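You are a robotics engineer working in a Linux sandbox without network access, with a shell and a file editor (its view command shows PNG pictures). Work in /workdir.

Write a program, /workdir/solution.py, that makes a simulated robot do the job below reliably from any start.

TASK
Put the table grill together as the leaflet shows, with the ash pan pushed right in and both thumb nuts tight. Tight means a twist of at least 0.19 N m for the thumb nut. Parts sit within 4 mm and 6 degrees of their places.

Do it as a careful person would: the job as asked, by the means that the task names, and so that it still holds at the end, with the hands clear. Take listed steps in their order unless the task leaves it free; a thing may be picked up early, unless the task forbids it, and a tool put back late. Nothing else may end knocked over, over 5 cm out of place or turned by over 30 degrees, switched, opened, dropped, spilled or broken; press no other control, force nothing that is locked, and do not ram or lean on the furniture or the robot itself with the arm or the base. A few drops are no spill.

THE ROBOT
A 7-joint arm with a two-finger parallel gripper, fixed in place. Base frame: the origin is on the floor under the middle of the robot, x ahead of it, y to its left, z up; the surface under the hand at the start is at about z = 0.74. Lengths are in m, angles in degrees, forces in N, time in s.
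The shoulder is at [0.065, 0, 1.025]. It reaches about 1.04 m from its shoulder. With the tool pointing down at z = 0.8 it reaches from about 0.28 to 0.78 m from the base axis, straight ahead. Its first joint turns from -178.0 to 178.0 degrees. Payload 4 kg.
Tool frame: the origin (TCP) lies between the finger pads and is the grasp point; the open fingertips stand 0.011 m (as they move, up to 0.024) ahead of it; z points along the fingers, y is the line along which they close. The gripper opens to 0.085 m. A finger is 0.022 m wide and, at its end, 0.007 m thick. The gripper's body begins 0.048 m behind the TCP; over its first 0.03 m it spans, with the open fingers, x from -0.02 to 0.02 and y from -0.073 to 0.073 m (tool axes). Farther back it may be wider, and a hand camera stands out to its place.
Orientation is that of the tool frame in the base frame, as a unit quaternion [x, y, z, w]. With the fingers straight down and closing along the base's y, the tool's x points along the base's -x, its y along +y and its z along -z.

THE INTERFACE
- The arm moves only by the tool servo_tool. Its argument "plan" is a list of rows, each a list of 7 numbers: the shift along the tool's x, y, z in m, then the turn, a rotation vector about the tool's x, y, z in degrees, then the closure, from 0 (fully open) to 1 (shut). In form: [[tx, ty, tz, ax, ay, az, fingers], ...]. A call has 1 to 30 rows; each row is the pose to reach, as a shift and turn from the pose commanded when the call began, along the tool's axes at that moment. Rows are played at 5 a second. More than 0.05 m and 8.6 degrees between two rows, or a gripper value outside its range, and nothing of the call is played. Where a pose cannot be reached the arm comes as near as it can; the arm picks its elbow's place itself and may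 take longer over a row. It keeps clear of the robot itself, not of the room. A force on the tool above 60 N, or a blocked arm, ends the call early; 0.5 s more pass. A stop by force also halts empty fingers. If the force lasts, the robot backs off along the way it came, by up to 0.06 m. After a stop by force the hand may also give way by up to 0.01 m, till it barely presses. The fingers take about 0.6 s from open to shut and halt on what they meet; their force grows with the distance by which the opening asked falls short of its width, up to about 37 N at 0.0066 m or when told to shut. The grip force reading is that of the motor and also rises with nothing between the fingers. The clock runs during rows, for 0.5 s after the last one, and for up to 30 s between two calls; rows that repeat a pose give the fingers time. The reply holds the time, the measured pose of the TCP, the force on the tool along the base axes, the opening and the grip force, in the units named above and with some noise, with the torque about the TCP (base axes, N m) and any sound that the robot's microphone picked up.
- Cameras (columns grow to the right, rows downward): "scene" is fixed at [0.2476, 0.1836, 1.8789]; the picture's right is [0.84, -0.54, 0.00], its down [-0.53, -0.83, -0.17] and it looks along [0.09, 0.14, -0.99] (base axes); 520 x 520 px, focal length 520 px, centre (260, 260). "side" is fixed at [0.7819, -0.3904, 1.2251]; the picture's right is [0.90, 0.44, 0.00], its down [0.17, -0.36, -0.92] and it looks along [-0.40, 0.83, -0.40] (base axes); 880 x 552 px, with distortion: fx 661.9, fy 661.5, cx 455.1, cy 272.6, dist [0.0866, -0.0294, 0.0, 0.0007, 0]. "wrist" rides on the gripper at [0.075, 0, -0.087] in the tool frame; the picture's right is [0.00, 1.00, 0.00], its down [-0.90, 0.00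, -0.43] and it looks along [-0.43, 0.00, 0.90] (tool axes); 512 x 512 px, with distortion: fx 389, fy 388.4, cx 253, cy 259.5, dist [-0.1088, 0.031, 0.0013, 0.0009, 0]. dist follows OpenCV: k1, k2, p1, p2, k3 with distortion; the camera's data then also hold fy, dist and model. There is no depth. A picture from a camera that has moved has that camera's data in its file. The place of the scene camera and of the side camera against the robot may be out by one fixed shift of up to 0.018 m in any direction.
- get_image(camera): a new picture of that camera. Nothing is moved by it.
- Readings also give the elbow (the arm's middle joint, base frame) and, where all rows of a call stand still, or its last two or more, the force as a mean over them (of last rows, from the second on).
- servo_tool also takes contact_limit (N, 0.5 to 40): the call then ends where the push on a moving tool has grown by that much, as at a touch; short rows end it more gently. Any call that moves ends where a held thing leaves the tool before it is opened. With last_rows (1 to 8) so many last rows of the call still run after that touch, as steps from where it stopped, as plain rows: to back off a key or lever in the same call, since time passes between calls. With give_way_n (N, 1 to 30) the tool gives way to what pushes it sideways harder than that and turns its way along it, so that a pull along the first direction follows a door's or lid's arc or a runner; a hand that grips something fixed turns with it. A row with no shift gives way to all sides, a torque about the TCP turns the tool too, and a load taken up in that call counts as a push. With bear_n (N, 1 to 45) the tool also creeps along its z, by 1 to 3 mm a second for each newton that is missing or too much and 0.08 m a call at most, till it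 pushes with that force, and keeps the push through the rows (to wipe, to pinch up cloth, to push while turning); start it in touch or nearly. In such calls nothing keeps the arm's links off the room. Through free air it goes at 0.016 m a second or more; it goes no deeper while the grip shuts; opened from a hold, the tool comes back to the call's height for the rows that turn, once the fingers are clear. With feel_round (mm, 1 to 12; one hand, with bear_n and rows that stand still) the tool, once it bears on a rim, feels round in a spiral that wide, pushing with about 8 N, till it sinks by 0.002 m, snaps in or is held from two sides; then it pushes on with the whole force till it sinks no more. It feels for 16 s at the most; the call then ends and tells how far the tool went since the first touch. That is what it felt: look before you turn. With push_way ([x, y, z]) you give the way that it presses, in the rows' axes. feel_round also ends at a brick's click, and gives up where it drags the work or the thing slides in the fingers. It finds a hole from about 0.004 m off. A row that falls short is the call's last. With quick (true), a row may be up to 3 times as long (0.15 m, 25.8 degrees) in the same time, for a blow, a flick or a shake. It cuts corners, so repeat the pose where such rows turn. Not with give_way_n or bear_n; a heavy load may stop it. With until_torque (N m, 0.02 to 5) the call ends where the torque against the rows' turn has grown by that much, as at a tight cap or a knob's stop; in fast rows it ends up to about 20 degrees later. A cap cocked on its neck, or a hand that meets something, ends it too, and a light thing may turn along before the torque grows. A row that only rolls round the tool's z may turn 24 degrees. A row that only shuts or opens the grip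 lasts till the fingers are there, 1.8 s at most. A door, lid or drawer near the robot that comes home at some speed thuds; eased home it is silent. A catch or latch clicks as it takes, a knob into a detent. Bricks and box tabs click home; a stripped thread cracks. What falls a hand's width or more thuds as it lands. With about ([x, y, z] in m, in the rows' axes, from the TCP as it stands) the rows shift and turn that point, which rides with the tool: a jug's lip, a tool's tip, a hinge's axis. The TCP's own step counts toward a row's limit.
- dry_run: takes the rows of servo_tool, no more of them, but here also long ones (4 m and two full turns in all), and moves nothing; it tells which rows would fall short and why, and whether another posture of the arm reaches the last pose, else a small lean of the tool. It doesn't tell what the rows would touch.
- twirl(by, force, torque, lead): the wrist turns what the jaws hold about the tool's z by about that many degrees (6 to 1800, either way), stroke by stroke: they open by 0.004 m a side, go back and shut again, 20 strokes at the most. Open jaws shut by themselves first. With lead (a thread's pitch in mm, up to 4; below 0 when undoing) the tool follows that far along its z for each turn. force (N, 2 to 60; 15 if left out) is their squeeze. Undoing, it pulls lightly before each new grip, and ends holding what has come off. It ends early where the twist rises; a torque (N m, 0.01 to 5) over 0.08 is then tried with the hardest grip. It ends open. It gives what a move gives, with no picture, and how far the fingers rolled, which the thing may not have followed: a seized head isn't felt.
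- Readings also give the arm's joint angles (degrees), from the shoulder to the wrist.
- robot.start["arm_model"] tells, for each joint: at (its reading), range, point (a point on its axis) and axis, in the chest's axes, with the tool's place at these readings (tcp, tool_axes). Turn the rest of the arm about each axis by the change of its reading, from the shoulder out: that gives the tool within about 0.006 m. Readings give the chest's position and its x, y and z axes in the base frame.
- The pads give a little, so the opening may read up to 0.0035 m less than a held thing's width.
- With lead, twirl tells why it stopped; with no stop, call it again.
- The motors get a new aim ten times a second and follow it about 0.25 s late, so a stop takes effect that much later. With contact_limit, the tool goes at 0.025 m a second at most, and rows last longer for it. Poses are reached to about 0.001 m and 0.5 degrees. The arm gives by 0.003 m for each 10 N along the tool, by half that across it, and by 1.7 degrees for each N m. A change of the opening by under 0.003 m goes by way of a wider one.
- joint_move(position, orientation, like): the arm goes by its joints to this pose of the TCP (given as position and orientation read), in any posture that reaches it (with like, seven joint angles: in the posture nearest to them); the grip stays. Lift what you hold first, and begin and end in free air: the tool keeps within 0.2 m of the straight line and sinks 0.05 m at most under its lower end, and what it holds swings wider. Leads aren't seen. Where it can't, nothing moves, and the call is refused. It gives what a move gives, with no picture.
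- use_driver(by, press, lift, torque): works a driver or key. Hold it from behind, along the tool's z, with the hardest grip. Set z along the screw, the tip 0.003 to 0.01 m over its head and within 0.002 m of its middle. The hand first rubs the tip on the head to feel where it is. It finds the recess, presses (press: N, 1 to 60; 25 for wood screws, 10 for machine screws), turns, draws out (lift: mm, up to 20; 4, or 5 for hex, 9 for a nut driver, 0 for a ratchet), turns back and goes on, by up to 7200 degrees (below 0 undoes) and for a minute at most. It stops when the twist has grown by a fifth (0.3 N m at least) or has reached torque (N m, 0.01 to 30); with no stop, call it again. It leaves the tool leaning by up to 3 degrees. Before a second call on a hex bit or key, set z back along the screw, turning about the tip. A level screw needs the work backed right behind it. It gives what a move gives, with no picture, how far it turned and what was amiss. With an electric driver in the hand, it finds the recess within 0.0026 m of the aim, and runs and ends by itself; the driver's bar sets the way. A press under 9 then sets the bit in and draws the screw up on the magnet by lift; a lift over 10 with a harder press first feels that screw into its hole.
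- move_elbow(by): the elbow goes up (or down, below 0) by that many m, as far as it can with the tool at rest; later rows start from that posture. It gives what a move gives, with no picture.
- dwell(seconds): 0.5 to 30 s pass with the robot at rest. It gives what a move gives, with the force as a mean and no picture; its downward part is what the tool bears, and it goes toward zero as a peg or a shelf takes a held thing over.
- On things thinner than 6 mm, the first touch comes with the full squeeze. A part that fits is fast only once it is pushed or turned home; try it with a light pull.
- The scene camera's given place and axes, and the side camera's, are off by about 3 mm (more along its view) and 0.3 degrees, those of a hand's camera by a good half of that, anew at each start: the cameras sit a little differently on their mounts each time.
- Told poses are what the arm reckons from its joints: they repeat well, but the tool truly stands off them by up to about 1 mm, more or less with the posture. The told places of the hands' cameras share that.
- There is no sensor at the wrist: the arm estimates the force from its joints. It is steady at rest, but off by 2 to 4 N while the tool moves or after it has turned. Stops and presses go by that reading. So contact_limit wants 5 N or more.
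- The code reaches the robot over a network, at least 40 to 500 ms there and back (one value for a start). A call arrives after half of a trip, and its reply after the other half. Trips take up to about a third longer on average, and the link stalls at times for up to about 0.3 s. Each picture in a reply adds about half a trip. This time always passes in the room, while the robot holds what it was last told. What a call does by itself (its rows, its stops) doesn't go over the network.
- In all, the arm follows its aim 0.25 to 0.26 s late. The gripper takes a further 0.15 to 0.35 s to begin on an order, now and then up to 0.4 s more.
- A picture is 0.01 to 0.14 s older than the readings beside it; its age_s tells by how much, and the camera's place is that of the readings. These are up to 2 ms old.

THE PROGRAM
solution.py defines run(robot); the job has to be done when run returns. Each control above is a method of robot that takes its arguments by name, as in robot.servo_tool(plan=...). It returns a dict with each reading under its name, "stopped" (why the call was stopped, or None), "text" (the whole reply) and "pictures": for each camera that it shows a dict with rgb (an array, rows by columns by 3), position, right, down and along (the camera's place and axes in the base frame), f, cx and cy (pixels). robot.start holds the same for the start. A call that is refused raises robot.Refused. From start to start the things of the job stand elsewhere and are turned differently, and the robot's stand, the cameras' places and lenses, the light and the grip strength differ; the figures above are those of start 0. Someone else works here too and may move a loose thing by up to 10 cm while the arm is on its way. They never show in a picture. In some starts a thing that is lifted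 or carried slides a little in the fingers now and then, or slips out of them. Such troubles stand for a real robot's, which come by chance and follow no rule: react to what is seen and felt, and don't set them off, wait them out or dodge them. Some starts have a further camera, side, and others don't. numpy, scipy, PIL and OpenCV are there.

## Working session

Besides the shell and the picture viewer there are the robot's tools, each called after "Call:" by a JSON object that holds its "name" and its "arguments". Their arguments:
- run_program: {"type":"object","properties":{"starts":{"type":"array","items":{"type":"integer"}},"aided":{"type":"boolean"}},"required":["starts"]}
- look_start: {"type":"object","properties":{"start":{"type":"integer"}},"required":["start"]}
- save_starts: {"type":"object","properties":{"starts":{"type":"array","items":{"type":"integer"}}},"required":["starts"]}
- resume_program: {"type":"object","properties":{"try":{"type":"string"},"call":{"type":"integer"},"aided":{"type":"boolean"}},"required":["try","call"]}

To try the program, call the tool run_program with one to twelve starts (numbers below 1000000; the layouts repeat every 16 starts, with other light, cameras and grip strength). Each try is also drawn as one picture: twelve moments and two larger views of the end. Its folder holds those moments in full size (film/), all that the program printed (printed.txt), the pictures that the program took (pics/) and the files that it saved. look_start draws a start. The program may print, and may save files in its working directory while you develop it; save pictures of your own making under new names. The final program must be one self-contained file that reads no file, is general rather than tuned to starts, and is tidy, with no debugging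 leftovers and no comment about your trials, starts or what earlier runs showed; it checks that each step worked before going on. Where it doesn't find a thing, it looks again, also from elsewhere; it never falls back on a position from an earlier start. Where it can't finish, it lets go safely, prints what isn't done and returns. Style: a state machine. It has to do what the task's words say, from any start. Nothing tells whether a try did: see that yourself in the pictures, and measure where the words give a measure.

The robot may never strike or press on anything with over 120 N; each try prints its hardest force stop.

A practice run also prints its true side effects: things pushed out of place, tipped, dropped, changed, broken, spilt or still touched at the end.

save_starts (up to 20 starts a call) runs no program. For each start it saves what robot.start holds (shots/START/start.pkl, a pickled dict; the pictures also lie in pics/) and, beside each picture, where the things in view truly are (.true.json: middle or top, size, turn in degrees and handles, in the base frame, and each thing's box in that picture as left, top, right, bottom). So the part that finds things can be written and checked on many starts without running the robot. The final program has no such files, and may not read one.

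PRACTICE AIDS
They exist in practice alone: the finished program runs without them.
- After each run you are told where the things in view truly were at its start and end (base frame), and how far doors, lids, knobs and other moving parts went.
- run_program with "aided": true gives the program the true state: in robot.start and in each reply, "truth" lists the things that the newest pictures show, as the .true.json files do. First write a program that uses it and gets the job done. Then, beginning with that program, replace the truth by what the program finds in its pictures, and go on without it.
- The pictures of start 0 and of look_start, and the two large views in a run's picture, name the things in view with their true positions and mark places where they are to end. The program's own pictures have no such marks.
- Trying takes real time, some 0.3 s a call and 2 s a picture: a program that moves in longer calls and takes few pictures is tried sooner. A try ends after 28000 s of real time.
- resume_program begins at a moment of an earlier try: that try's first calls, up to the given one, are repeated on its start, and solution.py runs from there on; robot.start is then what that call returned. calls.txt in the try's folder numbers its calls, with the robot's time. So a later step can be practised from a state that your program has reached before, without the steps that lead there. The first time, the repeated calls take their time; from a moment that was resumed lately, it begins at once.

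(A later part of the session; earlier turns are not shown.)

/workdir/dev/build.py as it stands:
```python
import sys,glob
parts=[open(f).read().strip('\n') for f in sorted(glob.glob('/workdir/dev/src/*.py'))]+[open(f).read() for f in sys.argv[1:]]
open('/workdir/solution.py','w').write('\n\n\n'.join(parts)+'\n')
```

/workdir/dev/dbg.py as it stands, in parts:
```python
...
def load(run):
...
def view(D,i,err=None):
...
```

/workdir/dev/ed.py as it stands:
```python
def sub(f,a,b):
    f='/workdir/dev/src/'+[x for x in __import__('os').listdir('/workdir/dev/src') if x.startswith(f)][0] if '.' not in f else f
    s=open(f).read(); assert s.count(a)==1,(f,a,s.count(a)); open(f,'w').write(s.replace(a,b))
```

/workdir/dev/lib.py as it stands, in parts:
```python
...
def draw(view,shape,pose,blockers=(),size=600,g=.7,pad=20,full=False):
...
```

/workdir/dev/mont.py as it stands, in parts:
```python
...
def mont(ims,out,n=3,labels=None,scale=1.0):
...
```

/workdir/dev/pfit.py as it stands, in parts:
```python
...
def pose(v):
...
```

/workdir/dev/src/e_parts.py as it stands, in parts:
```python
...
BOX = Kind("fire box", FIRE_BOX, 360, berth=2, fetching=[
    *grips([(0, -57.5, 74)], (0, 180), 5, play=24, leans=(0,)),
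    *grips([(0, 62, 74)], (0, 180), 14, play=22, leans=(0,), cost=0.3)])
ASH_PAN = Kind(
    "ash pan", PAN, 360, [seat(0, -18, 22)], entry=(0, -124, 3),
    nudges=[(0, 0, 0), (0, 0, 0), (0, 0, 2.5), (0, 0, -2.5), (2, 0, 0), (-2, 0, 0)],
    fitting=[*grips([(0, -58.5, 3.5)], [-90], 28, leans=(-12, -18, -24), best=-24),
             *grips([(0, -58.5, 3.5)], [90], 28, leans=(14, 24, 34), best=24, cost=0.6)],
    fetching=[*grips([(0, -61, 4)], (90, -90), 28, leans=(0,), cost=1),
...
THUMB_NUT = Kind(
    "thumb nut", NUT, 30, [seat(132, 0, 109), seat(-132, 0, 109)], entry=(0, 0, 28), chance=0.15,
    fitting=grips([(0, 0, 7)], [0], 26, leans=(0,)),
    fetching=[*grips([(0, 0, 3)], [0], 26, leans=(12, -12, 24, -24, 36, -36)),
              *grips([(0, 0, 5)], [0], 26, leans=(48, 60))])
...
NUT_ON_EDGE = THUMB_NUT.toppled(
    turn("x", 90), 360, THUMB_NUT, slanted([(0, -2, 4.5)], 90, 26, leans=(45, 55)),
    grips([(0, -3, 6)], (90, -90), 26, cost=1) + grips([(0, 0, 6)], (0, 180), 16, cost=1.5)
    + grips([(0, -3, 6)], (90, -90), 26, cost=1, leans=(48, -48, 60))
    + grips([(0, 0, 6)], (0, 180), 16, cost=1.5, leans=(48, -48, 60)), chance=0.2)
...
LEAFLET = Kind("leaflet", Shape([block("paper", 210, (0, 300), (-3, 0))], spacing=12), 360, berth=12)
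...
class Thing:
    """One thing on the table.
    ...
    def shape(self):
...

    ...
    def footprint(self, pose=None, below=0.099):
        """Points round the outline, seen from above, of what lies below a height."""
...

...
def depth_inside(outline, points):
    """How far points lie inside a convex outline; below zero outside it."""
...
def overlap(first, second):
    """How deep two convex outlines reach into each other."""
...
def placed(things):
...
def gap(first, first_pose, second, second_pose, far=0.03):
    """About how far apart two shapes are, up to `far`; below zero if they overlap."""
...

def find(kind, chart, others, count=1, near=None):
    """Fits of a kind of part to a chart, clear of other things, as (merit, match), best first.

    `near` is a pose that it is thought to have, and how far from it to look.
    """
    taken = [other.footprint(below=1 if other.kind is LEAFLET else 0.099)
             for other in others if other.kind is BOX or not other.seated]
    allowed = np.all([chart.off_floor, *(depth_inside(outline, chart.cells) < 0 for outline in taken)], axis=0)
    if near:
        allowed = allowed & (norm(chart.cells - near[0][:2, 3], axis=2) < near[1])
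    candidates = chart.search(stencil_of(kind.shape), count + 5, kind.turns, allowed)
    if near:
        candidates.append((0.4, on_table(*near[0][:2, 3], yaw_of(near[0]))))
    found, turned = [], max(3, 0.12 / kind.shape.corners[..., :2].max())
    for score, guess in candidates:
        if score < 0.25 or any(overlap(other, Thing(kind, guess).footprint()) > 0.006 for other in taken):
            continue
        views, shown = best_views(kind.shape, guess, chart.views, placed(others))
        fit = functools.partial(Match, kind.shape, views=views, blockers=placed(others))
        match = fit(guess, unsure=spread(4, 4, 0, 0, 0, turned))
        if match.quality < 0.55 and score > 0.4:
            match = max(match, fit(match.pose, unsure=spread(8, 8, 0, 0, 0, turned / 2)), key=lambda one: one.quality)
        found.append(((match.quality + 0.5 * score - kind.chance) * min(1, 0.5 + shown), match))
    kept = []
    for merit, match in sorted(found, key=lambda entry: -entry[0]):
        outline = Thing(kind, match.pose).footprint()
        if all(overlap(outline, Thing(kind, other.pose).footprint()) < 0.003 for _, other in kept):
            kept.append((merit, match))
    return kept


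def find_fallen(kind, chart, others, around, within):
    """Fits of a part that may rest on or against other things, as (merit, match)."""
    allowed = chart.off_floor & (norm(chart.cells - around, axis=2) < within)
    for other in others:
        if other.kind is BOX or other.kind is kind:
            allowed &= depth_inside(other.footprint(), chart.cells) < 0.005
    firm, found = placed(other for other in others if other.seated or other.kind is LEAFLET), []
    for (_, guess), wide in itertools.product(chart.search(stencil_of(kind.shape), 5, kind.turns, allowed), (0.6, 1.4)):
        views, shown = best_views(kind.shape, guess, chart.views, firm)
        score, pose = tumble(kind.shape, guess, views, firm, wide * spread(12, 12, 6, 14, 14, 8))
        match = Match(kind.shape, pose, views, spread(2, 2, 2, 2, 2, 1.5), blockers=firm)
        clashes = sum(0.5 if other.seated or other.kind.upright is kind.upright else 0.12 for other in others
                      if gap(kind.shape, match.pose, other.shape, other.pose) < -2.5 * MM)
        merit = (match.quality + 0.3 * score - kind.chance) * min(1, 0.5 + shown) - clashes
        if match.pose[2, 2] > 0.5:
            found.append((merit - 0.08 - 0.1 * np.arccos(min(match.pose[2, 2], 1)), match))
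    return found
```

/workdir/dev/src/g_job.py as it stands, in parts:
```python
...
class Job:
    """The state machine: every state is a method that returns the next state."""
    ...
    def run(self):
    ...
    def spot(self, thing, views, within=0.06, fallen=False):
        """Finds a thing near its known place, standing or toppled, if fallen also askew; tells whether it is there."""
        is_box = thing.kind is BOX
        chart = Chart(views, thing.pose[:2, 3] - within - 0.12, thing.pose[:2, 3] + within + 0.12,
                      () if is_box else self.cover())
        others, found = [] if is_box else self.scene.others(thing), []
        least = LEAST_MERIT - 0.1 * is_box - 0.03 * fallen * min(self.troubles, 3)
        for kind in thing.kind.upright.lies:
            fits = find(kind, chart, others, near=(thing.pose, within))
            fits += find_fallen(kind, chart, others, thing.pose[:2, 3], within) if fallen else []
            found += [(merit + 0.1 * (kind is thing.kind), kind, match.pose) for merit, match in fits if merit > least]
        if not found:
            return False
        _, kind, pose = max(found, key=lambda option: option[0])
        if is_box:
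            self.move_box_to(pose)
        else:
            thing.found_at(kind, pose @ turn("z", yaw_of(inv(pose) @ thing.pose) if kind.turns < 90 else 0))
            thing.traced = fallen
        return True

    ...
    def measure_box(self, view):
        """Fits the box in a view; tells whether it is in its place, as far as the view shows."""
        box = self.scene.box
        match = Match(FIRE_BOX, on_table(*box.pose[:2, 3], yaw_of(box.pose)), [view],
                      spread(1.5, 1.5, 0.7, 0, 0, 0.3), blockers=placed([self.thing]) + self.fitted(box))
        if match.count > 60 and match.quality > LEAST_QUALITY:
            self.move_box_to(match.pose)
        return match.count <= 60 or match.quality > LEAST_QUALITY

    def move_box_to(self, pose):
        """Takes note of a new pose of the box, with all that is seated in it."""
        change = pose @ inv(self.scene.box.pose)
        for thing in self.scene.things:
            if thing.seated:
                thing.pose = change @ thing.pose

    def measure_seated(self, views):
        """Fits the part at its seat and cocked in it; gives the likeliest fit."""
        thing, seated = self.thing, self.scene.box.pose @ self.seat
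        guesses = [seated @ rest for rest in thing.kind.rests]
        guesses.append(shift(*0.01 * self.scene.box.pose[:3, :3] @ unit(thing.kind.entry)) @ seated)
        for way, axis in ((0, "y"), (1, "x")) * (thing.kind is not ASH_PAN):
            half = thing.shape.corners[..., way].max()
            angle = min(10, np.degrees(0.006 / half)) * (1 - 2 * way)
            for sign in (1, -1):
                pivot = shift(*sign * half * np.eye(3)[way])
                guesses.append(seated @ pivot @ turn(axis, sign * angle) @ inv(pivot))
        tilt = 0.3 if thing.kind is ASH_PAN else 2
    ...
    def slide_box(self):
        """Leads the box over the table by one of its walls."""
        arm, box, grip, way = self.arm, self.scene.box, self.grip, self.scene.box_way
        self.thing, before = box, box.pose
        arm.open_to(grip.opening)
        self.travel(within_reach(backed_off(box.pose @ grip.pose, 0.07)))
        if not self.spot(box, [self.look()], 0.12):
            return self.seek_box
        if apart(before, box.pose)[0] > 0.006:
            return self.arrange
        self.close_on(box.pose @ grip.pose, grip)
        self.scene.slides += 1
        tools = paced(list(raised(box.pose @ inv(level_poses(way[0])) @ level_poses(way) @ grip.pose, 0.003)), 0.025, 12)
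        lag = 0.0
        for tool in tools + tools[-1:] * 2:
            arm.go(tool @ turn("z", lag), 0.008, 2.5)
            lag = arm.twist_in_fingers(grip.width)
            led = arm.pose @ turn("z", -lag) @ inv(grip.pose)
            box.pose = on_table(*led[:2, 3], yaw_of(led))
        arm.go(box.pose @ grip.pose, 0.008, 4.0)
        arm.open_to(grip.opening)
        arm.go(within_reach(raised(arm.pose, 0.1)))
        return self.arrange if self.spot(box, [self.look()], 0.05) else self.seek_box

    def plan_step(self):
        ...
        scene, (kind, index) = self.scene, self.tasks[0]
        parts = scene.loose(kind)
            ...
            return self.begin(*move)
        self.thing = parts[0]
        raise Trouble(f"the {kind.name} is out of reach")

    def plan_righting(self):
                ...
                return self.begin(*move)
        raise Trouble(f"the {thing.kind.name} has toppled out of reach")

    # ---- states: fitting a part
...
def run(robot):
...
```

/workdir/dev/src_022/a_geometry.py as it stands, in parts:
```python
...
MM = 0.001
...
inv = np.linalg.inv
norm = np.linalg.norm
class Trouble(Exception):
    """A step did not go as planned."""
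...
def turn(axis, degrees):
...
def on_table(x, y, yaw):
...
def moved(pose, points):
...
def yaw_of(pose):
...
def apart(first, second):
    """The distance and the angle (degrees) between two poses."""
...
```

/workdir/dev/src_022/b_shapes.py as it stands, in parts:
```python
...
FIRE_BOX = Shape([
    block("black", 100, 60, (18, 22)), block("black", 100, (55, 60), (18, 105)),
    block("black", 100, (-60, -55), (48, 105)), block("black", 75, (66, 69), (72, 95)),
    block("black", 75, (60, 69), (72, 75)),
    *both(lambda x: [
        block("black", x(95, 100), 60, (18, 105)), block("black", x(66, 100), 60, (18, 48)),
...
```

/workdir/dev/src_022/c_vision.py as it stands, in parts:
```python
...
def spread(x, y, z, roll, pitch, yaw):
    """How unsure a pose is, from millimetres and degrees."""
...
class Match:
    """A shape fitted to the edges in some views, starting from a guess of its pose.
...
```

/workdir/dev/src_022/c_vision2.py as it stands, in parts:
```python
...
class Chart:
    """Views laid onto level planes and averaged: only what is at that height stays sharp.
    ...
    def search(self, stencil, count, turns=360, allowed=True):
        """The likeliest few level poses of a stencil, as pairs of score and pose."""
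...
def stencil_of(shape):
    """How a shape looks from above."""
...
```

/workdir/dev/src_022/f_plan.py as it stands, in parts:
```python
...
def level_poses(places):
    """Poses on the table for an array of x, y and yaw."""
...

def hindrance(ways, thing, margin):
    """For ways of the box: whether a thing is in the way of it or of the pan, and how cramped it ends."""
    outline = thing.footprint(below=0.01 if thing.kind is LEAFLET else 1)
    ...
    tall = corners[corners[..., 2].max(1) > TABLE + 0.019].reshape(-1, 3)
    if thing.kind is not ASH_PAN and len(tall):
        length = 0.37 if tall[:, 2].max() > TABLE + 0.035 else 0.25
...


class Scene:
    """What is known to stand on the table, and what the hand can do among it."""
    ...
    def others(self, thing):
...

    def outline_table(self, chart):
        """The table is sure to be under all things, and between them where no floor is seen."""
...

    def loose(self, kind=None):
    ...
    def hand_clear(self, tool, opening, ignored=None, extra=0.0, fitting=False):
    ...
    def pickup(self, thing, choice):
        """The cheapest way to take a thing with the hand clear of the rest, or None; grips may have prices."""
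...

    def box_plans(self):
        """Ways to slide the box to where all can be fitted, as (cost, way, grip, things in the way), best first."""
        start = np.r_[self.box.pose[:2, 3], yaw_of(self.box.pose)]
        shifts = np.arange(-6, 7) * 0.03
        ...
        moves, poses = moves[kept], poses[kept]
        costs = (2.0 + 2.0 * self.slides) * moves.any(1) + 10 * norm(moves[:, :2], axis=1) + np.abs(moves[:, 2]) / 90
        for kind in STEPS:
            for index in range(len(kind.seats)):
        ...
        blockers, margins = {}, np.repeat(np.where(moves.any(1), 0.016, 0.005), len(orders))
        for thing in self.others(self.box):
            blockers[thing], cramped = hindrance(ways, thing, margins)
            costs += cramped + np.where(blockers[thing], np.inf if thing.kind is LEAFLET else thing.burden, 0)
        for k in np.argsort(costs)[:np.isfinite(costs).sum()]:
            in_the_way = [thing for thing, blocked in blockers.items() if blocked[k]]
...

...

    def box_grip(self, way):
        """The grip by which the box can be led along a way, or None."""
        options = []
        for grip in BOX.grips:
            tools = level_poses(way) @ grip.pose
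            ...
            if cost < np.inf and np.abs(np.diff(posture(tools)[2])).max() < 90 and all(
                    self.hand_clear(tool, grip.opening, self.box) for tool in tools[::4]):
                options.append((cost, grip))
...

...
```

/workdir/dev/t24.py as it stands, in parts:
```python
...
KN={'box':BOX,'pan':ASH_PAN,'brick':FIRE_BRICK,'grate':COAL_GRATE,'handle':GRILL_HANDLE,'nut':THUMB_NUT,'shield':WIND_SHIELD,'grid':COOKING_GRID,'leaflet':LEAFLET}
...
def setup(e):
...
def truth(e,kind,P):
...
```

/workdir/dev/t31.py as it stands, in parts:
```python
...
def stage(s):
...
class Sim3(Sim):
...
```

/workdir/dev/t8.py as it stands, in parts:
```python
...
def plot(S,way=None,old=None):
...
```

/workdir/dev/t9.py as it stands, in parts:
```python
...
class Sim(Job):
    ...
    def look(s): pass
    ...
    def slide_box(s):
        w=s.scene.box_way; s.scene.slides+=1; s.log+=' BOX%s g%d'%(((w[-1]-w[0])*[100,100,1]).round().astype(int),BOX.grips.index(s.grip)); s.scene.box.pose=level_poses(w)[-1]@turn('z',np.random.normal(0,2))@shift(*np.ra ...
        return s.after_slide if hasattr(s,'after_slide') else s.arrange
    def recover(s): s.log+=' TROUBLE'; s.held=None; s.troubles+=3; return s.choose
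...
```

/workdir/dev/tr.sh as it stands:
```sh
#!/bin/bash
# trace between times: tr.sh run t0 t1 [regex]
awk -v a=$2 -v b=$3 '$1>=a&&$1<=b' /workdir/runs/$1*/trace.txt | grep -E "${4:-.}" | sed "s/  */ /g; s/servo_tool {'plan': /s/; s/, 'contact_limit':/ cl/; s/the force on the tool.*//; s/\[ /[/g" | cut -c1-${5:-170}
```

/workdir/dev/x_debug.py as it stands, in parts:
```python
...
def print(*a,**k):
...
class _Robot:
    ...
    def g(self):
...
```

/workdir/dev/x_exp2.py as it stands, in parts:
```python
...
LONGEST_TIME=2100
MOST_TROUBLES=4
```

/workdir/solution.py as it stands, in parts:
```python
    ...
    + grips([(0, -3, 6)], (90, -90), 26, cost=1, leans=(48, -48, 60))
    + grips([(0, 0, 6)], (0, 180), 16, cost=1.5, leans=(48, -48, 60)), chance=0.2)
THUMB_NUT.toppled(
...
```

```bash
cd /workdir/dev; ./tr.sh 022_start91 425 474 "STATE|stopped|view|match.* (handle|box)" 190 | head -60
```

```text
 425.6 view 45 TRUE grill handle [0.113, 0.393, 0.789] -23.0 0 [0.777, 0.801] mine [116.4 383.2 788.9]
 425.6 match 197 handle v [45] q0.81 n158 d [-0.08 0.46 -0.13 -0. -0.08 0. ] at [112.53 393.22 777. -23.19]
 425.6 match 198 handle v [45] q0.78 n158 d [-0.07 0.45 -0.17 -0.09 -0.1 -0.07] at [112.51 393.19 777.03 -23.11]
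 425.6 STATE line_up handle place 0 grip (0, 70)
 438.3 view 46 TRUE grill handle [0.398, 0.525, 0.886] 83.0 0 [0.874, 0.898] mine [401.5 526.1 885.5]
 438.3 match 199 handle v [46] q0.47 n163 d [-0.5 0.13 0.19 -0.01 -0.09 0.02] at [397.95 525.34 873.25 83.08]
 438.3 match 200 handle v [46] q0.68 n163 d [-1.11 0.28 -0.2 0.07 0.29 -0.14] at [397.98 525.86 873.85 83.24]
 438.3 match 201 box v [46] q0.77 n160 d [-0.08 0.04 0.04 -0. 0. -0.05] at [380.32 381.75 740.04 83.27]
 441.8 STATE lower_in handle place 0 grip (0, 70)
 445.1 #200 s14 cl 6.0} p [401. 555.9 874.5] F [-0.4 0.1 0.5] T-0.02 w70.0 g36 q [28 50 78 -144] | stopped in row 13: 
 445.1 STATE back_out handle place 0 grip (0, 70)
 446.5 STATE line_up handle place 0 grip (0, 70)
 446.5 view 47 TRUE grill handle [0.397, 0.525, 0.879] 83.0 4 [0.864, 0.894] mine [400.7 526.8 884.6]
 446.5 match 202 handle v [47] q0.47 n163 d [-0.24 -0.06 0.26 -0.05 -0.3 0.02] at [397.36 525.81 872.16 83.22]
 446.5 match 203 handle v [47] q0.75 n163 d [-0.21 0.11 3.42 0.06 -0.68 0.22] at [397.13 525.92 868.79 83.02]
 446.5 match 204 box v [47] q0.88 n203 d [-0.14 -0.36 0.08 0. -0. -0.01] at [380.65 381.57 740.08 83.26]
 450.1 STATE lower_in handle place 0 grip (0, 70)
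 453.5 STATE back_out handle place 0 grip (0, 70)
 455.1 STATE line_up handle place 0 grip (0, 70)
 455.1 view 48 TRUE grill handle [0.398, 0.524, 0.88] 83.0 3 [0.866, 0.895] mine [401.9 525.7 881.8]
 455.1 match 205 handle v [48] q0.63 n163 d [-0.14 0.21 -0.05 -0.03 -0.04 -0.2 ] at [397.89 524.57 869.82 83.05]
 455.1 match 206 handle v [48] q0.73 n162 d [-0.1 0.3 -0.1 -0.2 -0.17 -0.34] at [397.83 524.58 869.8 83.19]
 455.1 match 207 box v [48] q0.81 n169 d [0.34 0.23 -0.03 -0. 0. -0. ] at [380.47 381.93 739.97 83.26]
 457.6 STATE lower_in handle place 0 grip (0, 70)
 461.1 STATE back_out handle place 0 grip (0, 70)
 462.7 STATE line_up handle place 0 grip (0, 70)
 462.7 view 49 TRUE grill handle [0.397, 0.526, 0.88] 83.0 3 [0.866, 0.895] mine [401.1 528.1 882.1]
 462.7 match 208 handle v [49] q0.75 n163 d [0.08 0.26 0.25 -0.07 0.02 -0.03] at [397.47 526.75 869.87 83.32]
 462.7 match 209 handle v [49] q0.79 n163 d [0.03 0.29 0.37 -0.17 0.17 -0.1 ] at [397.43 526.76 869.84 83.38]
 462.7 match 210 box v [49] q0.85 n160 d [0.2 0.01 -0.08 0. -0. 0.04] at [380.48 382.12 739.92 83.3 ]
 466.2 STATE lower_in handle place 0 grip (0, 70)
 469.5 view 50 TRUE grill handle [0.398, 0.524, 0.859] 83.0 2 [0.845, 0.872] mine [401.5 526.4 859.7]
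 469.5 match 211 handle v [50] q0.73 n160 d [0.02 0.27 -0.24 -0.01 -0.08 0.02] at [397.71 525.13 848.12 83.36]
 469.5 match 212 handle v [50] q0.80 n160 d [0.35 0.23 -0.62 -0.02 -1.24 0.15] at [397.68 525.15 847.88 83.23]
 469.5 STATE release handle place 0 grip (0, 70)
 473.1 STATE inspect handle place 0 grip (0, 70)
```

```bash
cd /workdir/dev; python3 build.py; cat > /tmp/e.py <<'E'
from ed import *
sub('f_','''    def outline_table(self, chart):''','''    def move_box_to(self, pose):
        """Takes note of a new pose of the box, with all that is seated in it."""
        change = pose @ inv(self.box.pose)
        for thing in self.things:
            if thing.seated:
                thing.pose = change @ thing.pose

    def with_box_at(self, pose):
        scene = copy.copy(self)
        scene.things = [copy.copy(thing) if thing.seated else thing for thing in self.things]
        scene.box = scene.things[self.things.index(self.box)]
        scene.move_box_to(pose)
        return scene

    def gap_to_grill(self, thing):
        return min(gap(thing.shape, thing.pose, other.shape, other.pose) for other in self.things if other.seated)

    def outline_table(self, chart):''')
sub('f_','''    def box_plans(self):
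        """Ways to slide the box to where all can be fitted, as (cost, way, grip, things in the way), best first."""
''','''    def box_plans(self, shut_in=None):
        """Ways to slide the box to where all can be fitted, as (cost, way, grip, things in the way), best first.

        For a part that is `shut_in`, ways that leave it room and turn the box little come first.
        """
''')
sub('f_','''        costs = (2.0 + 2.0 * self.slides) * moves.any(1) + 10 * norm(moves[:, :2], axis=1) + np.abs(moves[:, 2]) / 90
''','''        costs = 10 * norm(moves[:, :2], axis=1) + np.abs(moves[:, 2]) / (15 if shut_in else 90)
        costs += (2.0 + 2.0 * self.slides) * moves.any(1)
''')
sub('f_','''        for thing in self.others(self.box):
            blockers[thing], cramped = hindrance(ways, thing, margins)
            costs += cramped + np.where(blockers[thing], np.inf if thing.kind is LEAFLET else thing.burden, 0)
''','''        for thing in (thing for thing in self.things if not thing.seated):
            blockers[thing], cramped = hindrance(ways, thing, margins)
            costs += cramped * (4 if thing is shut_in else 1)
            costs += np.where(blockers[thing], np.inf if shut_in or thing.kind is LEAFLET else thing.burden, 0)
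''')
sub('f_','''    def box_grip(self, way):''','''    def clearing(self, thing):
        """A slide of the box that lets the hand get at a part beside it, as (way, grip), or None."""
        least = {other: min(0.008, self.gap_to_grill(other) - MM) for other in self.things if not other.seated}
        for _, way, grip, _ in itertools.islice(self.box_plans(thing), 0, 120, 2):
            stages = [self.with_box_at(pose) for pose in level_poses(way)[1::3]]
            if (grip and all(stage.gap_to_grill(other) > least[other] for stage in stages for other in least)
                    and stages[-1].pickup(thing, thing.kind.grips)):
                return way, grip
        return None

    def box_grip(self, way):''')
sub('f_','''        options = []
        for grip in BOX.grips:''','''        options, stages = [], [self.with_box_at(pose) for pose in level_poses(way)[::4]]
        for grip in BOX.grips:''')
sub('f_','''                    self.hand_clear(tool, grip.opening, self.box) for tool in tools[::4]):''','''                    stage.hand_clear(stage.box.pose @ grip.pose, grip.opening, stage.box) for stage in stages):''')
sub('g_','''    def move_box_to(self, pose):
        """Takes note of a new pose of the box, with all that is seated in it."""
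        change = pose @ inv(self.scene.box.pose)
        for thing in self.scene.things:
            if thing.seated:
                thing.pose = change @ thing.pose

''','')
sub('g_','''            self.move_box_to(pose)''','''            self.scene.move_box_to(pose)''')
sub('g_','''            self.move_box_to(match.pose)''','''            self.scene.move_box_to(match.pose)''')
sub('g_','''        others, found = [] if is_box else self.scene.others(thing), []
''','''        others, found = [other for other in self.scene.others(thing) if other.seated or not is_box], []
''')
sub('g_','''        self.thing, before = box, box.pose
''','''        self.thing, self.last_checked, before = box, None, box.pose
''')
sub('g_','''        if apart(before, box.pose)[0] > 0.006:
            return self.arrange''','''        if apart(before, box.pose)[0] > 0.006:
            return self.choose''')
sub('g_','''            box.pose = on_table(*led[:2, 3], yaw_of(led))''','''            self.scene.move_box_to(on_table(*led[:2, 3], yaw_of(led)))''')
sub('g_','''        return self.arrange if self.spot(box, [self.look()], 0.05) else self.seek_box''','''        return self.choose if self.spot(box, [self.look()], 0.05) else self.seek_box''')
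sub('g_','''        self.thing = parts[0]
        raise Trouble(f"the {kind.name} is out of reach")''','''        self.thing = parts[0]
        return self.make_room''')
sub('g_','''        raise Trouble(f"the {thing.kind.name} has toppled out of reach")
''','''        return self.make_room

    def make_room(self):
        """Plans to slide the box away from a part that the hand can't get at."""
        plan = self.scene.clearing(self.thing)
        if not plan:
            raise Trouble(f"the {self.thing.kind.name} is out of reach")
        self.troubles += 1
        self.scene.box_way, self.grip = plan
        self.thing.traced = False
        return self.slide_box
''')
E
PYTHONPATH=. python3 /tmp/e.py
sed -i "s/s.scene.box.pose=level_poses(w)\[-1\]@turn('z',np.random.normal(0,2))@shift(\*np.random.normal(0,.002,2)); s.thing=s.scene.box/s.scene.move_box_to(level_poses(w)[-1]@turn('z',np.random.normal(0,2))@shift(*np.random.normal(0,.002,2))); s.thing=s.scene.box/; s/else s.arrange$/else s.choose/" t9.py
cat > t34.py <<'E'
from t31 import *
import t24
def one(s):
    D=t24.load('022_start%d'%s); v=D['views'][-1]; S=Scene()
    for n,P,seated,mine in v['scene']:
        t=Thing(t24.KN[n],P); t.seated=seated or (mine and n=='handle' and P[2,3]>.8); S.things.append(t)
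    S.box=S.things[0]; S.table=pickle.load(open('/tmp/table%d.pkl'%(16+s%16),'rb'))
    J=Sim3(S); J.tasks=J.tasks[sum(t.seated for t in S.things)-1:]; t0=time.time(); im=plot(S); J.run()
    print(s,J.ok,J.log,'%.0fs'%(time.time()-t0),[(n,np.round(P[:2,3],3)) for n,P,_,_ in v['scene'] if 'nut' in n],flush=True); return im,plot(S)
if __name__=='__main__':
    from multiprocessing import Pool
    R=Pool(2).map(one,[86,87,88,89]); mont([i[60:380,60:500] for r in R for i in r],'/tmp/m1.png',4)
E
time timeout 200 python3 t34.py; timeout 100 python3 t31.py 16:2:1 28:6:1
```

```text
make_room: the thumb nut is out of reach
87 False  TROUBLE 1s [('nut', array([0.38, 0.52])), ('nutedge', array([0.42, 0.31]))]
86 True  BOX[-12  12   0] g1 2s [('nut', array([ 0.52, -0.  ])), ('nut', array([ 0.47, -0.01]))]
88 True  BOX[  6 -15  10] g0 2s [('nut', array([0.56, 0.39])), ('nut', array([0.3 , 0.39]))]
make_room: the thumb nut is out of reach
89 False  TROUBLE 37s [('nut', array([0.23, 0.47])), ('nut', array([0.23, 0.47]))]
fails 0 of 2 
real	0m40.373s
user	0m41.516s
sys	0m1.217s
```

```bash
cd /workdir/dev; cat > /tmp/e.py <<'E'
from ed import *
sub('f_','''def hindrance(ways, thing, margin):
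    """For ways of the box: whether a thing is in the way of it or of the pan, and how cramped it ends."""''','''def hindrance(ways, thing, margin, for_pan=True):
    """For ways of the box: whether a thing is in the way of it or of the pan, and how cramped it ends."""''')
sub('f_','''    if thing.kind is not ASH_PAN and len(tall):''','''    if for_pan and thing.kind is not ASH_PAN and len(tall):''')
sub('f_','''hindrance(ways, thing, margins)''','''hindrance(ways, thing, margins, for_pan=not shut_in)''')
sub('e_','''    kept = []
    for merit, match in sorted(found, key=lambda entry: -entry[0]):
        outline = Thing(kind, match.pose).footprint()
        if all(overlap(outline, Thing(kind, other.pose).footprint()) < 0.003 for _, other in kept):
            kept.append((merit, match))
    return kept
''','''    kept, alike = [], [other.footprint() for other in others if other.kind.upright is kind.upright and not other.seated]
    for merit, match in sorted(found, key=lambda entry: -entry[0]):
        outline = Thing(kind, match.pose).footprint()
        if all(overlap(outline, other) < 0.003 for other in alike):
            kept.append((merit, match))
            alike.append(outline)
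    return kept
''')
E
PYTHONPATH=. python3 /tmp/e.py
cat > t34.py <<'E'
from t31 import *
import t24
def one(a):
    s,T=a; D=t24.load('022_start%d'%s); v=next(v for v in D['views'] if v['t']>T); S=Scene()
    for n,P,seated,mine in v['scene']:
        t=Thing(t24.KN[n],P); t.seated=seated; S.things.append(t)
    S.box=S.things[0]; S.table=pickle.load(open('/tmp/table%d.pkl'%(16+s%16),'rb'))
    o=[(t.kind.name,t.kind.upright.lies.index(t.kind),np.round(t.pose[:3,3],3),round(S.gap_to_grill(t)*1e3)) for t in S.things if not t.seated and S.gap_to_grill(t)<.03]
    J=Sim3(S); J.tasks=J.tasks[sum(t.seated for t in S.things)-1:]; t0=time.time(); im=plot(S); J.run()
    print(a,J.ok,J.log,'%.0fs'%(time.time()-t0),o,flush=True); return im,plot(S)
if __name__=='__main__':
    from multiprocessing import Pool
    R=Pool(2).map(one,[(87,551),(87,590),(89,606),(89,627)]); mont([i[60:380,60:500] for r in R for i in r],'/tmp/m1.png',4)
E
time timeout 200 python3 t34.py; ./tr.sh 022_start87 537 590 "view|match" 170 | grep -v "merit 0\.[0-5]" | head -30; python3 - <<'E'
from dbg import *
D=load('022_start87'); V=[i for i,v in enumerate(D['views']) if 537<v['t']<550]
D2=load('022_start89'); V2=[i for i,v in enumerate(D2['views']) if 537<v['t']<560][:3]
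mont([gam(view(D,i).rgb,.7) for i in V]+[gam(view(D2,i).rgb,.7) for i in V2],'/tmp/m0.png',3)
E
```

```text
(87, 551) True  BOX[ 12   6 -60] g0 [ nut1 l0 11cm] [ nut0 l45 0cm] 2s [('handle', 0, array([0.25, 0.43, 0.74]), 28), ('handle', 0, array([0.48, 0.28, 0.75]), 4), ('thumb nut', 1, array([0.41, 0.32, 0.74]), -3)]
(87, 590) True  BOX[ 12   6 -60] g0 [ nut1 l0 10cm] [ nut0 l45 0cm] 2s [('handle', 0, array([0.25, 0.43, 0.74]), 28), ('handle', 0, array([0.48, 0.28, 0.75]), 4), ('thumb nut', 1, array([0.42, 0.31, 0.74]), -3)]
(89, 606) True  BOX[-3  9  0] g0 [ nut0 l-45 0cm] 1s [('thumb nut', 1, array([0.45, 0.29, 0.74]), -1), ('wind shield', 0, array([0.73, 0.25, 0.74]), 5)]
(89, 627) True  BOX[-9  3 20] g0 [ nut1 l0 1cm] [ nut0 l-45 0cm] 1s [('thumb nut', 1, array([0.56, 0.27, 0.74]), -5), ('wind shield', 0, array([0.73, 0.25, 0.74]), 5)]
 540.6 view 54 TRUE grill handle [0.481, 0.275, 0.761] -14.0 12 [0.74, 0.781] mine [564.7 278.6 752. ]
 545.0 view 55 TRUE grill handle [0.481, 0.275, 0.761] -14.0 12 [0.74, 0.781] mine [564.7 278.6 752. ]
 549.6 view 56 TRUE grill handle [0.481, 0.275, 0.761] -14.0 12 [0.74, 0.781] mine [564.7 278.6 752. ]
 549.6 match 252 handle v [55, 54, 56] q0.68 n506 FALLEN merit 0.88 tilt 12 d [-0.58 -0.47 -0.63 -1.12 -0.4 0.63] at [478.23 275.68 749.28 -13.94]
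 549.6 match 253 handleback v [55, 54, 56] q0.43 n480 merit 0.81 d [0.05 0. 0. -0. -0. -0.14] at [515.1 266.37 740. 165.93]
 549.6 match 257 handleflip v [55, 54, 56] q0.46 n566 FALLEN merit 0.61 tilt 2 d [1.3 0.47 0.28 1.43 -1.46 0.72] at [481.61 275.04 739.3 166.46]
 549.6 match 258 nut v [54, 55, 56] q0.19 n45 d [1.04 -0.6 -0.03 0.01 0.01 0. ] at [446.16 282.99 739.97 0.45]
 549.6 match 261 nutedge v [56, 55, 54] q0.80 n19 merit 0.80 d [0.96 12.76 0. -0. 0. 0.33] at [414.35 314.7 740. 27.32]
 577.0 view 57 TRUE thumb nut [0.435, 0.299, 0.748] -90.0 0 [0.74, 0.756] mine [415.7 313.6 753. ]
 581.5 view 58 TRUE thumb nut [0.435, 0.299, 0.748] -90.0 0 [0.74, 0.756] mine [415.7 313.6 753. ]
 586.1 view 59 TRUE thumb nut [0.435, 0.299, 0.748] -90.0 0 [0.74, 0.756] mine [415.7 313.6 753. ]
 586.1 match 265 nut v [58, 59, 57] q0.81 n106 merit 0.81 d [-4.93 -7.39 0. 0. -0. -0.93] at [435.5 298.29 740. 14.07]
 586.1 match 267 nutedge v [59, 58, 57] q0.83 n25 merit 0.95 d [-6.42 11.24 -0. -0. -0. 0.38] at [420.88 312.18 740. -51.47]
 586.1 match 270 nutflip v [58, 59, 57] q0.42 n188 merit 0.61 d [-1.92 -4.07 0. -0. 0. -0.19] at [437.55 302.28 740. 14.81]
 586.1 match 272 handle v [57, 58, 59] q0.70 n530 d [0.37 0.19 0.1 -0.01 0.02 -0.09] at [478.65 275.77 749.3 -14.03]
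real	0m4.079s
user	0m6.241s
sys	0m0.903s
```

View /tmp/m0.png

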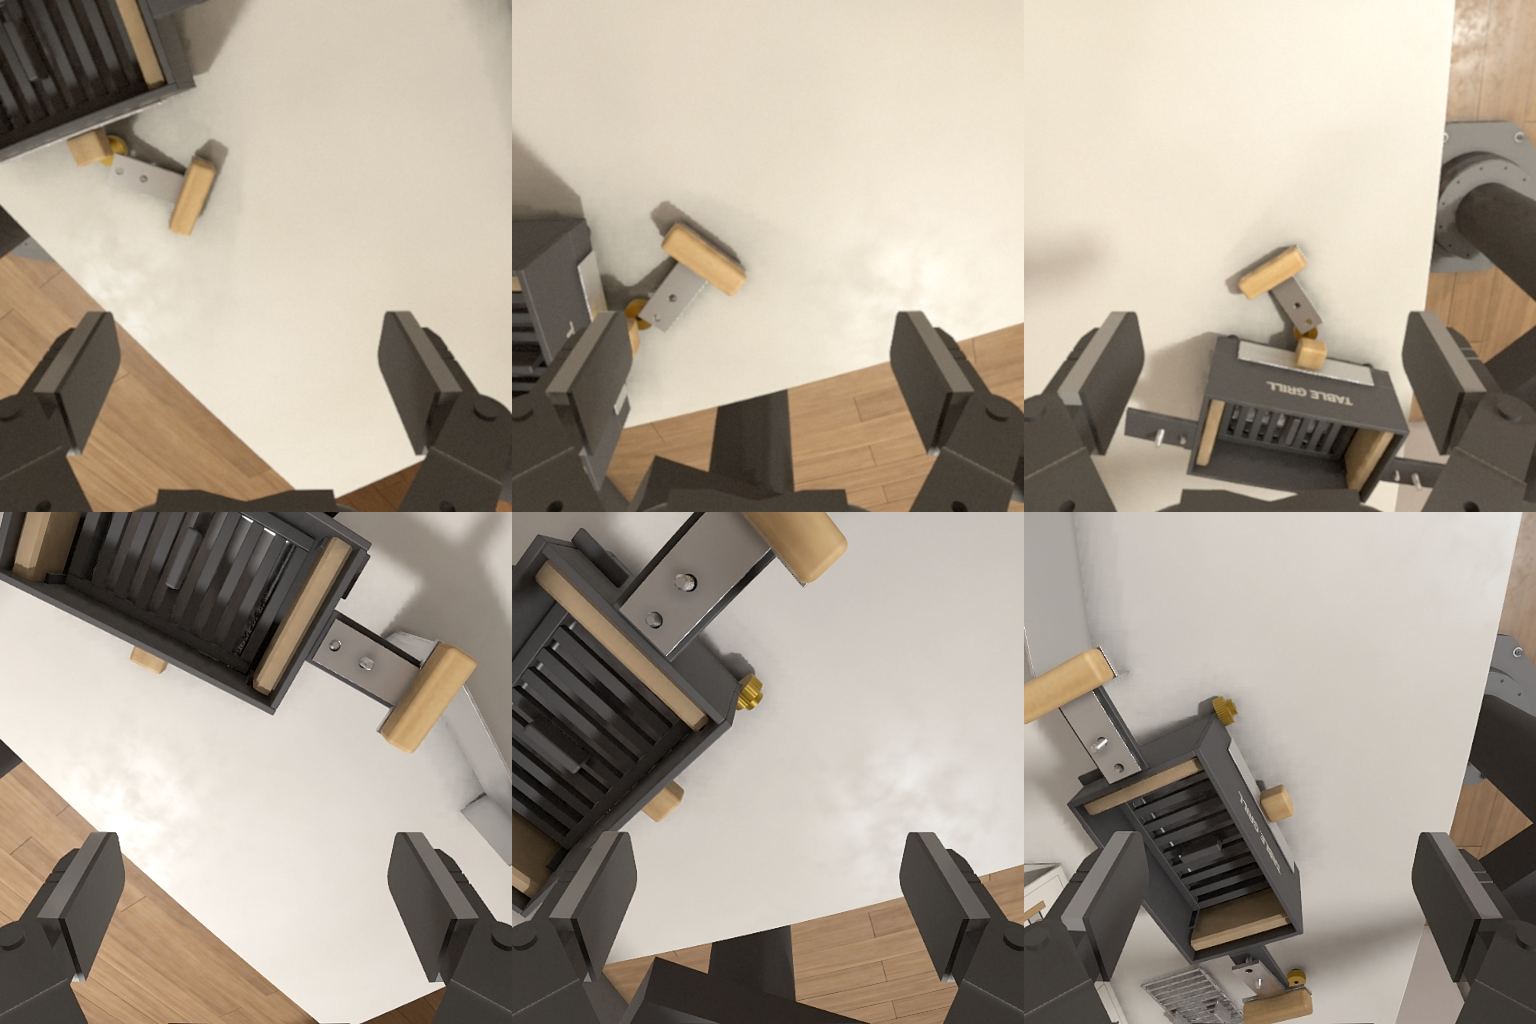

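```bash
cd /workdir/dev; echo "lowest counts among accepted finds in run 021:"; cat /workdir/runs/021_*/trace.txt | grep "merit" | grep -v FALLEN | awk '{for(i=1;i<=NF;i++){if($i=="merit")m=$(i+1); if($i~/^n[0-9]+$/)n=substr($i,2)} if(m>0.85 || ($4=="nut" && m>0.68)) print n,$4,m}' | sort -n | head -8; ./tr.sh 022_start89 537 626 "match.*nut|PRINT" 150 | grep -v "merit -\|merit 0\.[0-3]" | head -30
```

```text
lowest counts among accepted finds in run 021:
102 nut 0.94
102 nut 0.96
102 nut 0.99
102 nut 1.00
102 nut 1.05
103 nut 0.83
103 nut 1.01
103 nut 1.01
 549.5 match 232 nutedge v [61, 62, 60] q0.41 n200 merit 0.48 d [-3.69 -4.43 -0. 0. -0. -5.84] at [552.56 265.87 740. -95.84]
 549.5 match 235 nutflip v [61, 62, 60] q0.40 n263 merit 0.58 d [-1.35 6.49 0. -0. 0. 1.94] at [555.65 268.67 740. 1.94]
 576.7 match 241 nutedge v [61, 62, 65] q0.46 n241 merit 0.51 d [8.15 1.24 -0. 0. 0. -6.39] at [553.04 271.61 740. 83.61]
 576.7 match 244 nutflip v [61, 60, 62] q0.29 n158 merit 0.47 d [-2.73 -8.41 0. 0. -0. 0.29] at [213.82 242.63 740. 15.29]
 576.7 match 246 nutflip v [67, 68, 62] q0.46 n460 FALLEN merit 0.57 tilt 10 d [0.18 0.23 4.27 -1.15 0.11 0.08] at [228.6 475.12 746.92 3.44]
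 576.7 PRINT seek: the thumb nut is not in sight
 604.4 match 247 nut v [72, 70, 71] q0.57 n45 merit 0.58 d [-0.91 2.96 0. 0. 0. 1.62] at [456.08 293.14 740. 1.62]
 604.4 match 250 nutedge v [72, 71, 70] q0.85 n26 merit 0.84 d [4.91 -0.07 -0. 0. 0. -0.98] at [452.24 294.63 740. 70.22]
 604.4 match 253 nutflip v [70, 72, 71] q0.41 n41 merit 0.41 d [-3.53 1.98 0. 0. 0. 0.01] at [451.78 295.74 740. 0.06]
 604.4 PRINT plan_righting: the thumb nut has toppled out of reach
 625.6 match 260 nutedge v [74, 75, 73] q0.52 n278 merit 0.64 d [3.5 -3.14 0. -0. 0. -2.36] at [555.25 267.94 740. 69.64]
 625.6 match 261 nutedge v [75, 73, 74] q0.87 n13 merit 0.58 d [1.67 -2.43 0. 0. 0. -1.37] at [450.35 296.4 740. 160.63]
 625.6 match 264 nutflip v [75, 74, 73] q0.86 n19 FALLEN merit 0.61 tilt 23 d [-1.14 0.64 0.71 -0.12 -0.14 0.01] at [450.2 298.72 748.46 -25.42]
 625.6 PRINT plan_righting: the thumb nut has toppled out of reach
```

```bash
cd /workdir/dev; cat > /tmp/e.py <<'E'
from ed import *
sub('e_','''    found, turned = [], max(3, 0.12 / kind.shape.corners[..., :2].max())
''','''    if kind is NUT_ON_EDGE:
        candidates += [(score, guess @ turn("z", yaw)) for score, guess in candidates[:2] for yaw in range(30, 360, 30)]
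    found, turned = [], max(3, 0.12 / kind.shape.corners[..., :2].max())
''')
sub('e_','''        found.append(((match.quality + 0.5 * score - kind.chance) * min(1, 0.5 + shown), match))
''','''        found.append((merit_of(kind, match, 0.5 * score, shown), match))
''')
sub('e_','''        merit = (match.quality + 0.3 * score - kind.chance) * min(1, 0.5 + shown) - clashes
''','''        merit = merit_of(kind, match, 0.3 * score, shown) - clashes
''')
sub('e_','''def find(kind, chart''','''def merit_of(kind, match, score, shown):
    """How far a fit can be trusted: less so if little of the thing shows."""
    return (match.quality + score - kind.chance) * min(1, 0.5 + shown, match.count / 80)


def find(kind, chart''')
E
PYTHONPATH=. python3 /tmp/e.py
cat > t35.py <<'E'
from t24 import *
def one(a):
    s,I=a; D=load('022_start%d'%s); e=dict(V=[D['views'][i] for i in I]); S,thing,V=setup(e); t0=time.process_time()
    if 'nut' not in thing.kind.name: thing=min(S.loose(THUMB_NUT),key=lambda t:norm(t.pose[:3,3]-thing.pose[:3,3]))
    thing.kind=THUMB_NUT
    J=Job.__new__(Job); J.scene=S; J.troubles=1; ok=J.spot(thing,V,.2,True)
    print(a,ok,thing.kind.upright.lies.index(thing.kind),np.round(thing.pose[:3,3],3),round(yaw_of(thing.pose)),ok and np.round(truth(e,thing.kind,thing.pose)),'%.0fs'%(time.process_time()-t0),flush=True)
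if __name__=='__main__':
    from multiprocessing import Pool
    Pool(2).map(one,[(89,[60,61,62]),(89,[70,71,72]),(89,[73,74,75]),(87,[57,58,59])],1)
E
time timeout 120 python3 t35.py
```

```text
(89, [60, 61, 62]) False 0 [0.55 0.25 0.74] 59 False 6s
(89, [70, 71, 72]) False 0 [0.55 0.25 0.74] 59 False 8s
(89, [73, 74, 75]) True 2 [0.56 0.27 0.74] -170 [  6. 180.  83. -23.] 6s
(87, [57, 58, 59]) True 0 [0.44 0.3  0.74] 27 [  1.   0.   0. -63.] 8s
real	0m16.813s
user	0m27.886s
sys	0m0.628s
```

```bash
cd /workdir/dev; cat > t36.py <<'E'
from t24 import *
D=load('022_start89'); e=dict(V=[D['views'][i] for i in (60,61,62)]); S,thing,V=setup(e)
t=[t for v in e['V'] for t in v['truth'] if 'nut' in t['name'] and t['centre'][0]>.5][0]; print(t)
R=[]
for yaw in range(0,360,20):
    m=Match(NUT_ON_EDGE.shape,on_table(*t['centre'][:2],yaw),V,spread(3,3,0,0,0,9),blockers=placed(S.others(thing))); R.append(m)
R.sort(key=lambda m:-m.quality); print([(round(m.quality,2),m.count,round(yaw_of(m.pose))) for m in R[:5]])
m=R[0]; m2=Match(NUT_ON_EDGE.shape,m.pose,V,spread(1,1,1,6,6,4),blockers=placed(S.others(thing))); print(m2.quality,m2.pose)
within=.2; chart=Chart(V,thing.pose[:2,3]-within-.12,thing.pose[:2,3]+within+.12,moved(S.box.pose,FIRE_BOX.corners))
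print([(round(s,2),np.round(g[:2,3],3),round(yaw_of(g))) for s,g in chart.search(stencil_of(NUT_ON_EDGE.shape),6,360,chart.off_floor&(depth_inside(S.box.footprint(),chart.cells)<0))])
print([(round(a,2),round(b.quality,2),np.round(b.pose[:2,3],3),round(yaw_of(b.pose))) for a,b in find(NUT_ON_EDGE,chart,S.others(thing),near=(thing.pose,.2))])
mont([draw(v,NUT_ON_EDGE.shape,x.pose,placed(S.others(thing)),size=400,pad=25) for x in (m,m2) for v in V[1:]],'/tmp/m0.png',4)
E
timeout 100 python3 t36.py
```

```text
{'name': 'thumb nut', 'centre': [0.554, 0.264, 0.753], 'size': [0.027, 0.027, 0.016], 'yaw': -147.0, 'tilt': 83, 'foot_top_z': [0.738, 0.769]}
[(np.float64(0.62), 248, 161), (np.float64(0.61), 249, 162), (np.float64(0.53), 204, -18), (np.float64(0.45), 174, 65), (np.float64(0.43), 198, -98)]
0.6578070102681276 [[-0.95 -0.32 -0.02  0.55]
 [ 0.32 -0.95 -0.05  0.26]
 [-0.   -0.05  1.    0.74]
 [ 0.    0.    0.    1.  ]]
[(np.float32(0.67), array([0.24, 0.46]), 54), (np.float32(0.65), array([0.45, 0.3 ]), 162), (np.float32(0.62), array([0.24, 0.46]), -126), (np.float32(0.6), array([0.45, 0.3 ]), 72), (np.float32(0.57), array([0.56, 0.26]), -90), (np.float32(0.57), array([0.45, 0.3 ]), -18)]
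[(np.float64(0.47), np.float64(0.38), array([0.56, 0.27]), -94), (np.float64(0.16), np.float64(0.83), array([0.45, 0.3 ]), 162), (np.float64(0.11), np.float64(0.06), array([0.47, 0.29]), 54)]
```

View /tmp/m0.png

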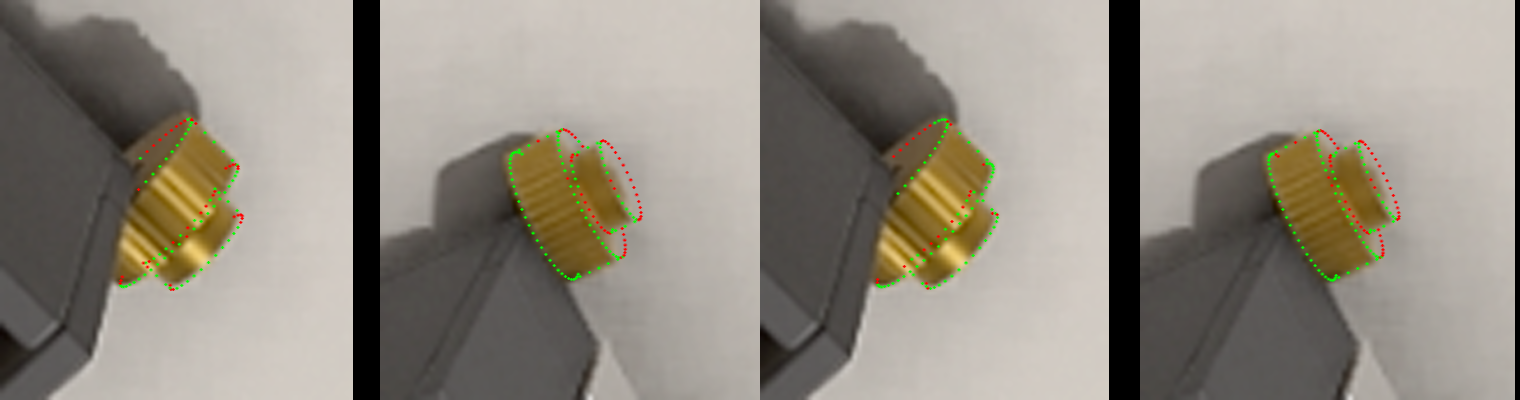

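```bash
cd /workdir/dev; cat > /tmp/e.py <<'E'
from ed import *
sub('e_','''        candidates += [(score, guess @ turn("z", yaw)) for score, guess in candidates[:2] for yaw in range(30, 360, 30)]
''','''        candidates += [(score, guess @ turn("z", yaw))
                       for score, guess in candidates[:2 * len(chart.views)] for yaw in range(30, 360, 30)]
''')
sub('e_','''leans=(48, -48, 60)), chance=0.2)''','''leans=(48, -48, 60)), chance=0.17)''')
E
PYTHONPATH=. python3 /tmp/e.py; timeout 100 python3 t35.py; (V=1 timeout 100 python3 t9.py 17:0 24:0 27:0 18:0 | cut -c1-150); cp -r src src_023; python3 build.py x_debug.py x_exp2.py; sed -i 's/^MOST_TROUBLES=4/MOST_TROUBLES=6/' /workdir/solution.py; python3 -c "import ast;ast.parse(open('/workdir/solution.py').read())"
```

```text
(89, [60, 61, 62]) True 1 [0.55 0.26 0.74] 162 [  1.  90.  83. -51.] 8s
(89, [70, 71, 72]) True 1 [0.55 0.26 0.74] 161 [  1.  90.  83. -52.] 12s
(89, [73, 74, 75]) True 1 [0.55 0.26 0.74] 161 [  1.  90.  83. -52.] 10s
(87, [57, 58, 59]) True 0 [0.44 0.3  0.74] 27 [  1.   0.   0. -63.] 11s
17 0 ok 3s  [rate0 l0 28cm] BOX[ -12  -12 -120] g2   r r r n n     i [grid0 l24 12cm] g
24 0 ok 5s  [ndle0 l0 21cm] BOX[  -6   -3 -140] g2 [ pan0 l0 1cm]   r r r n [ndle0 l-36 7cm] n     i g
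18 0 ok 3s  [ndle0 l0 14cm] BOX[  -3  -12 -100] g2   r [rick0 l24 12cm] r r n n     i [grid0 l36 14cm] g
27 0 ok 5s  [ pan0 l0 3cm] BOX[   6   -9 -130] g0   r r r n n   [ nut0 l-36 8cm]   [ield0 l0 21cm] i [grid0 l36 14cm] g
```

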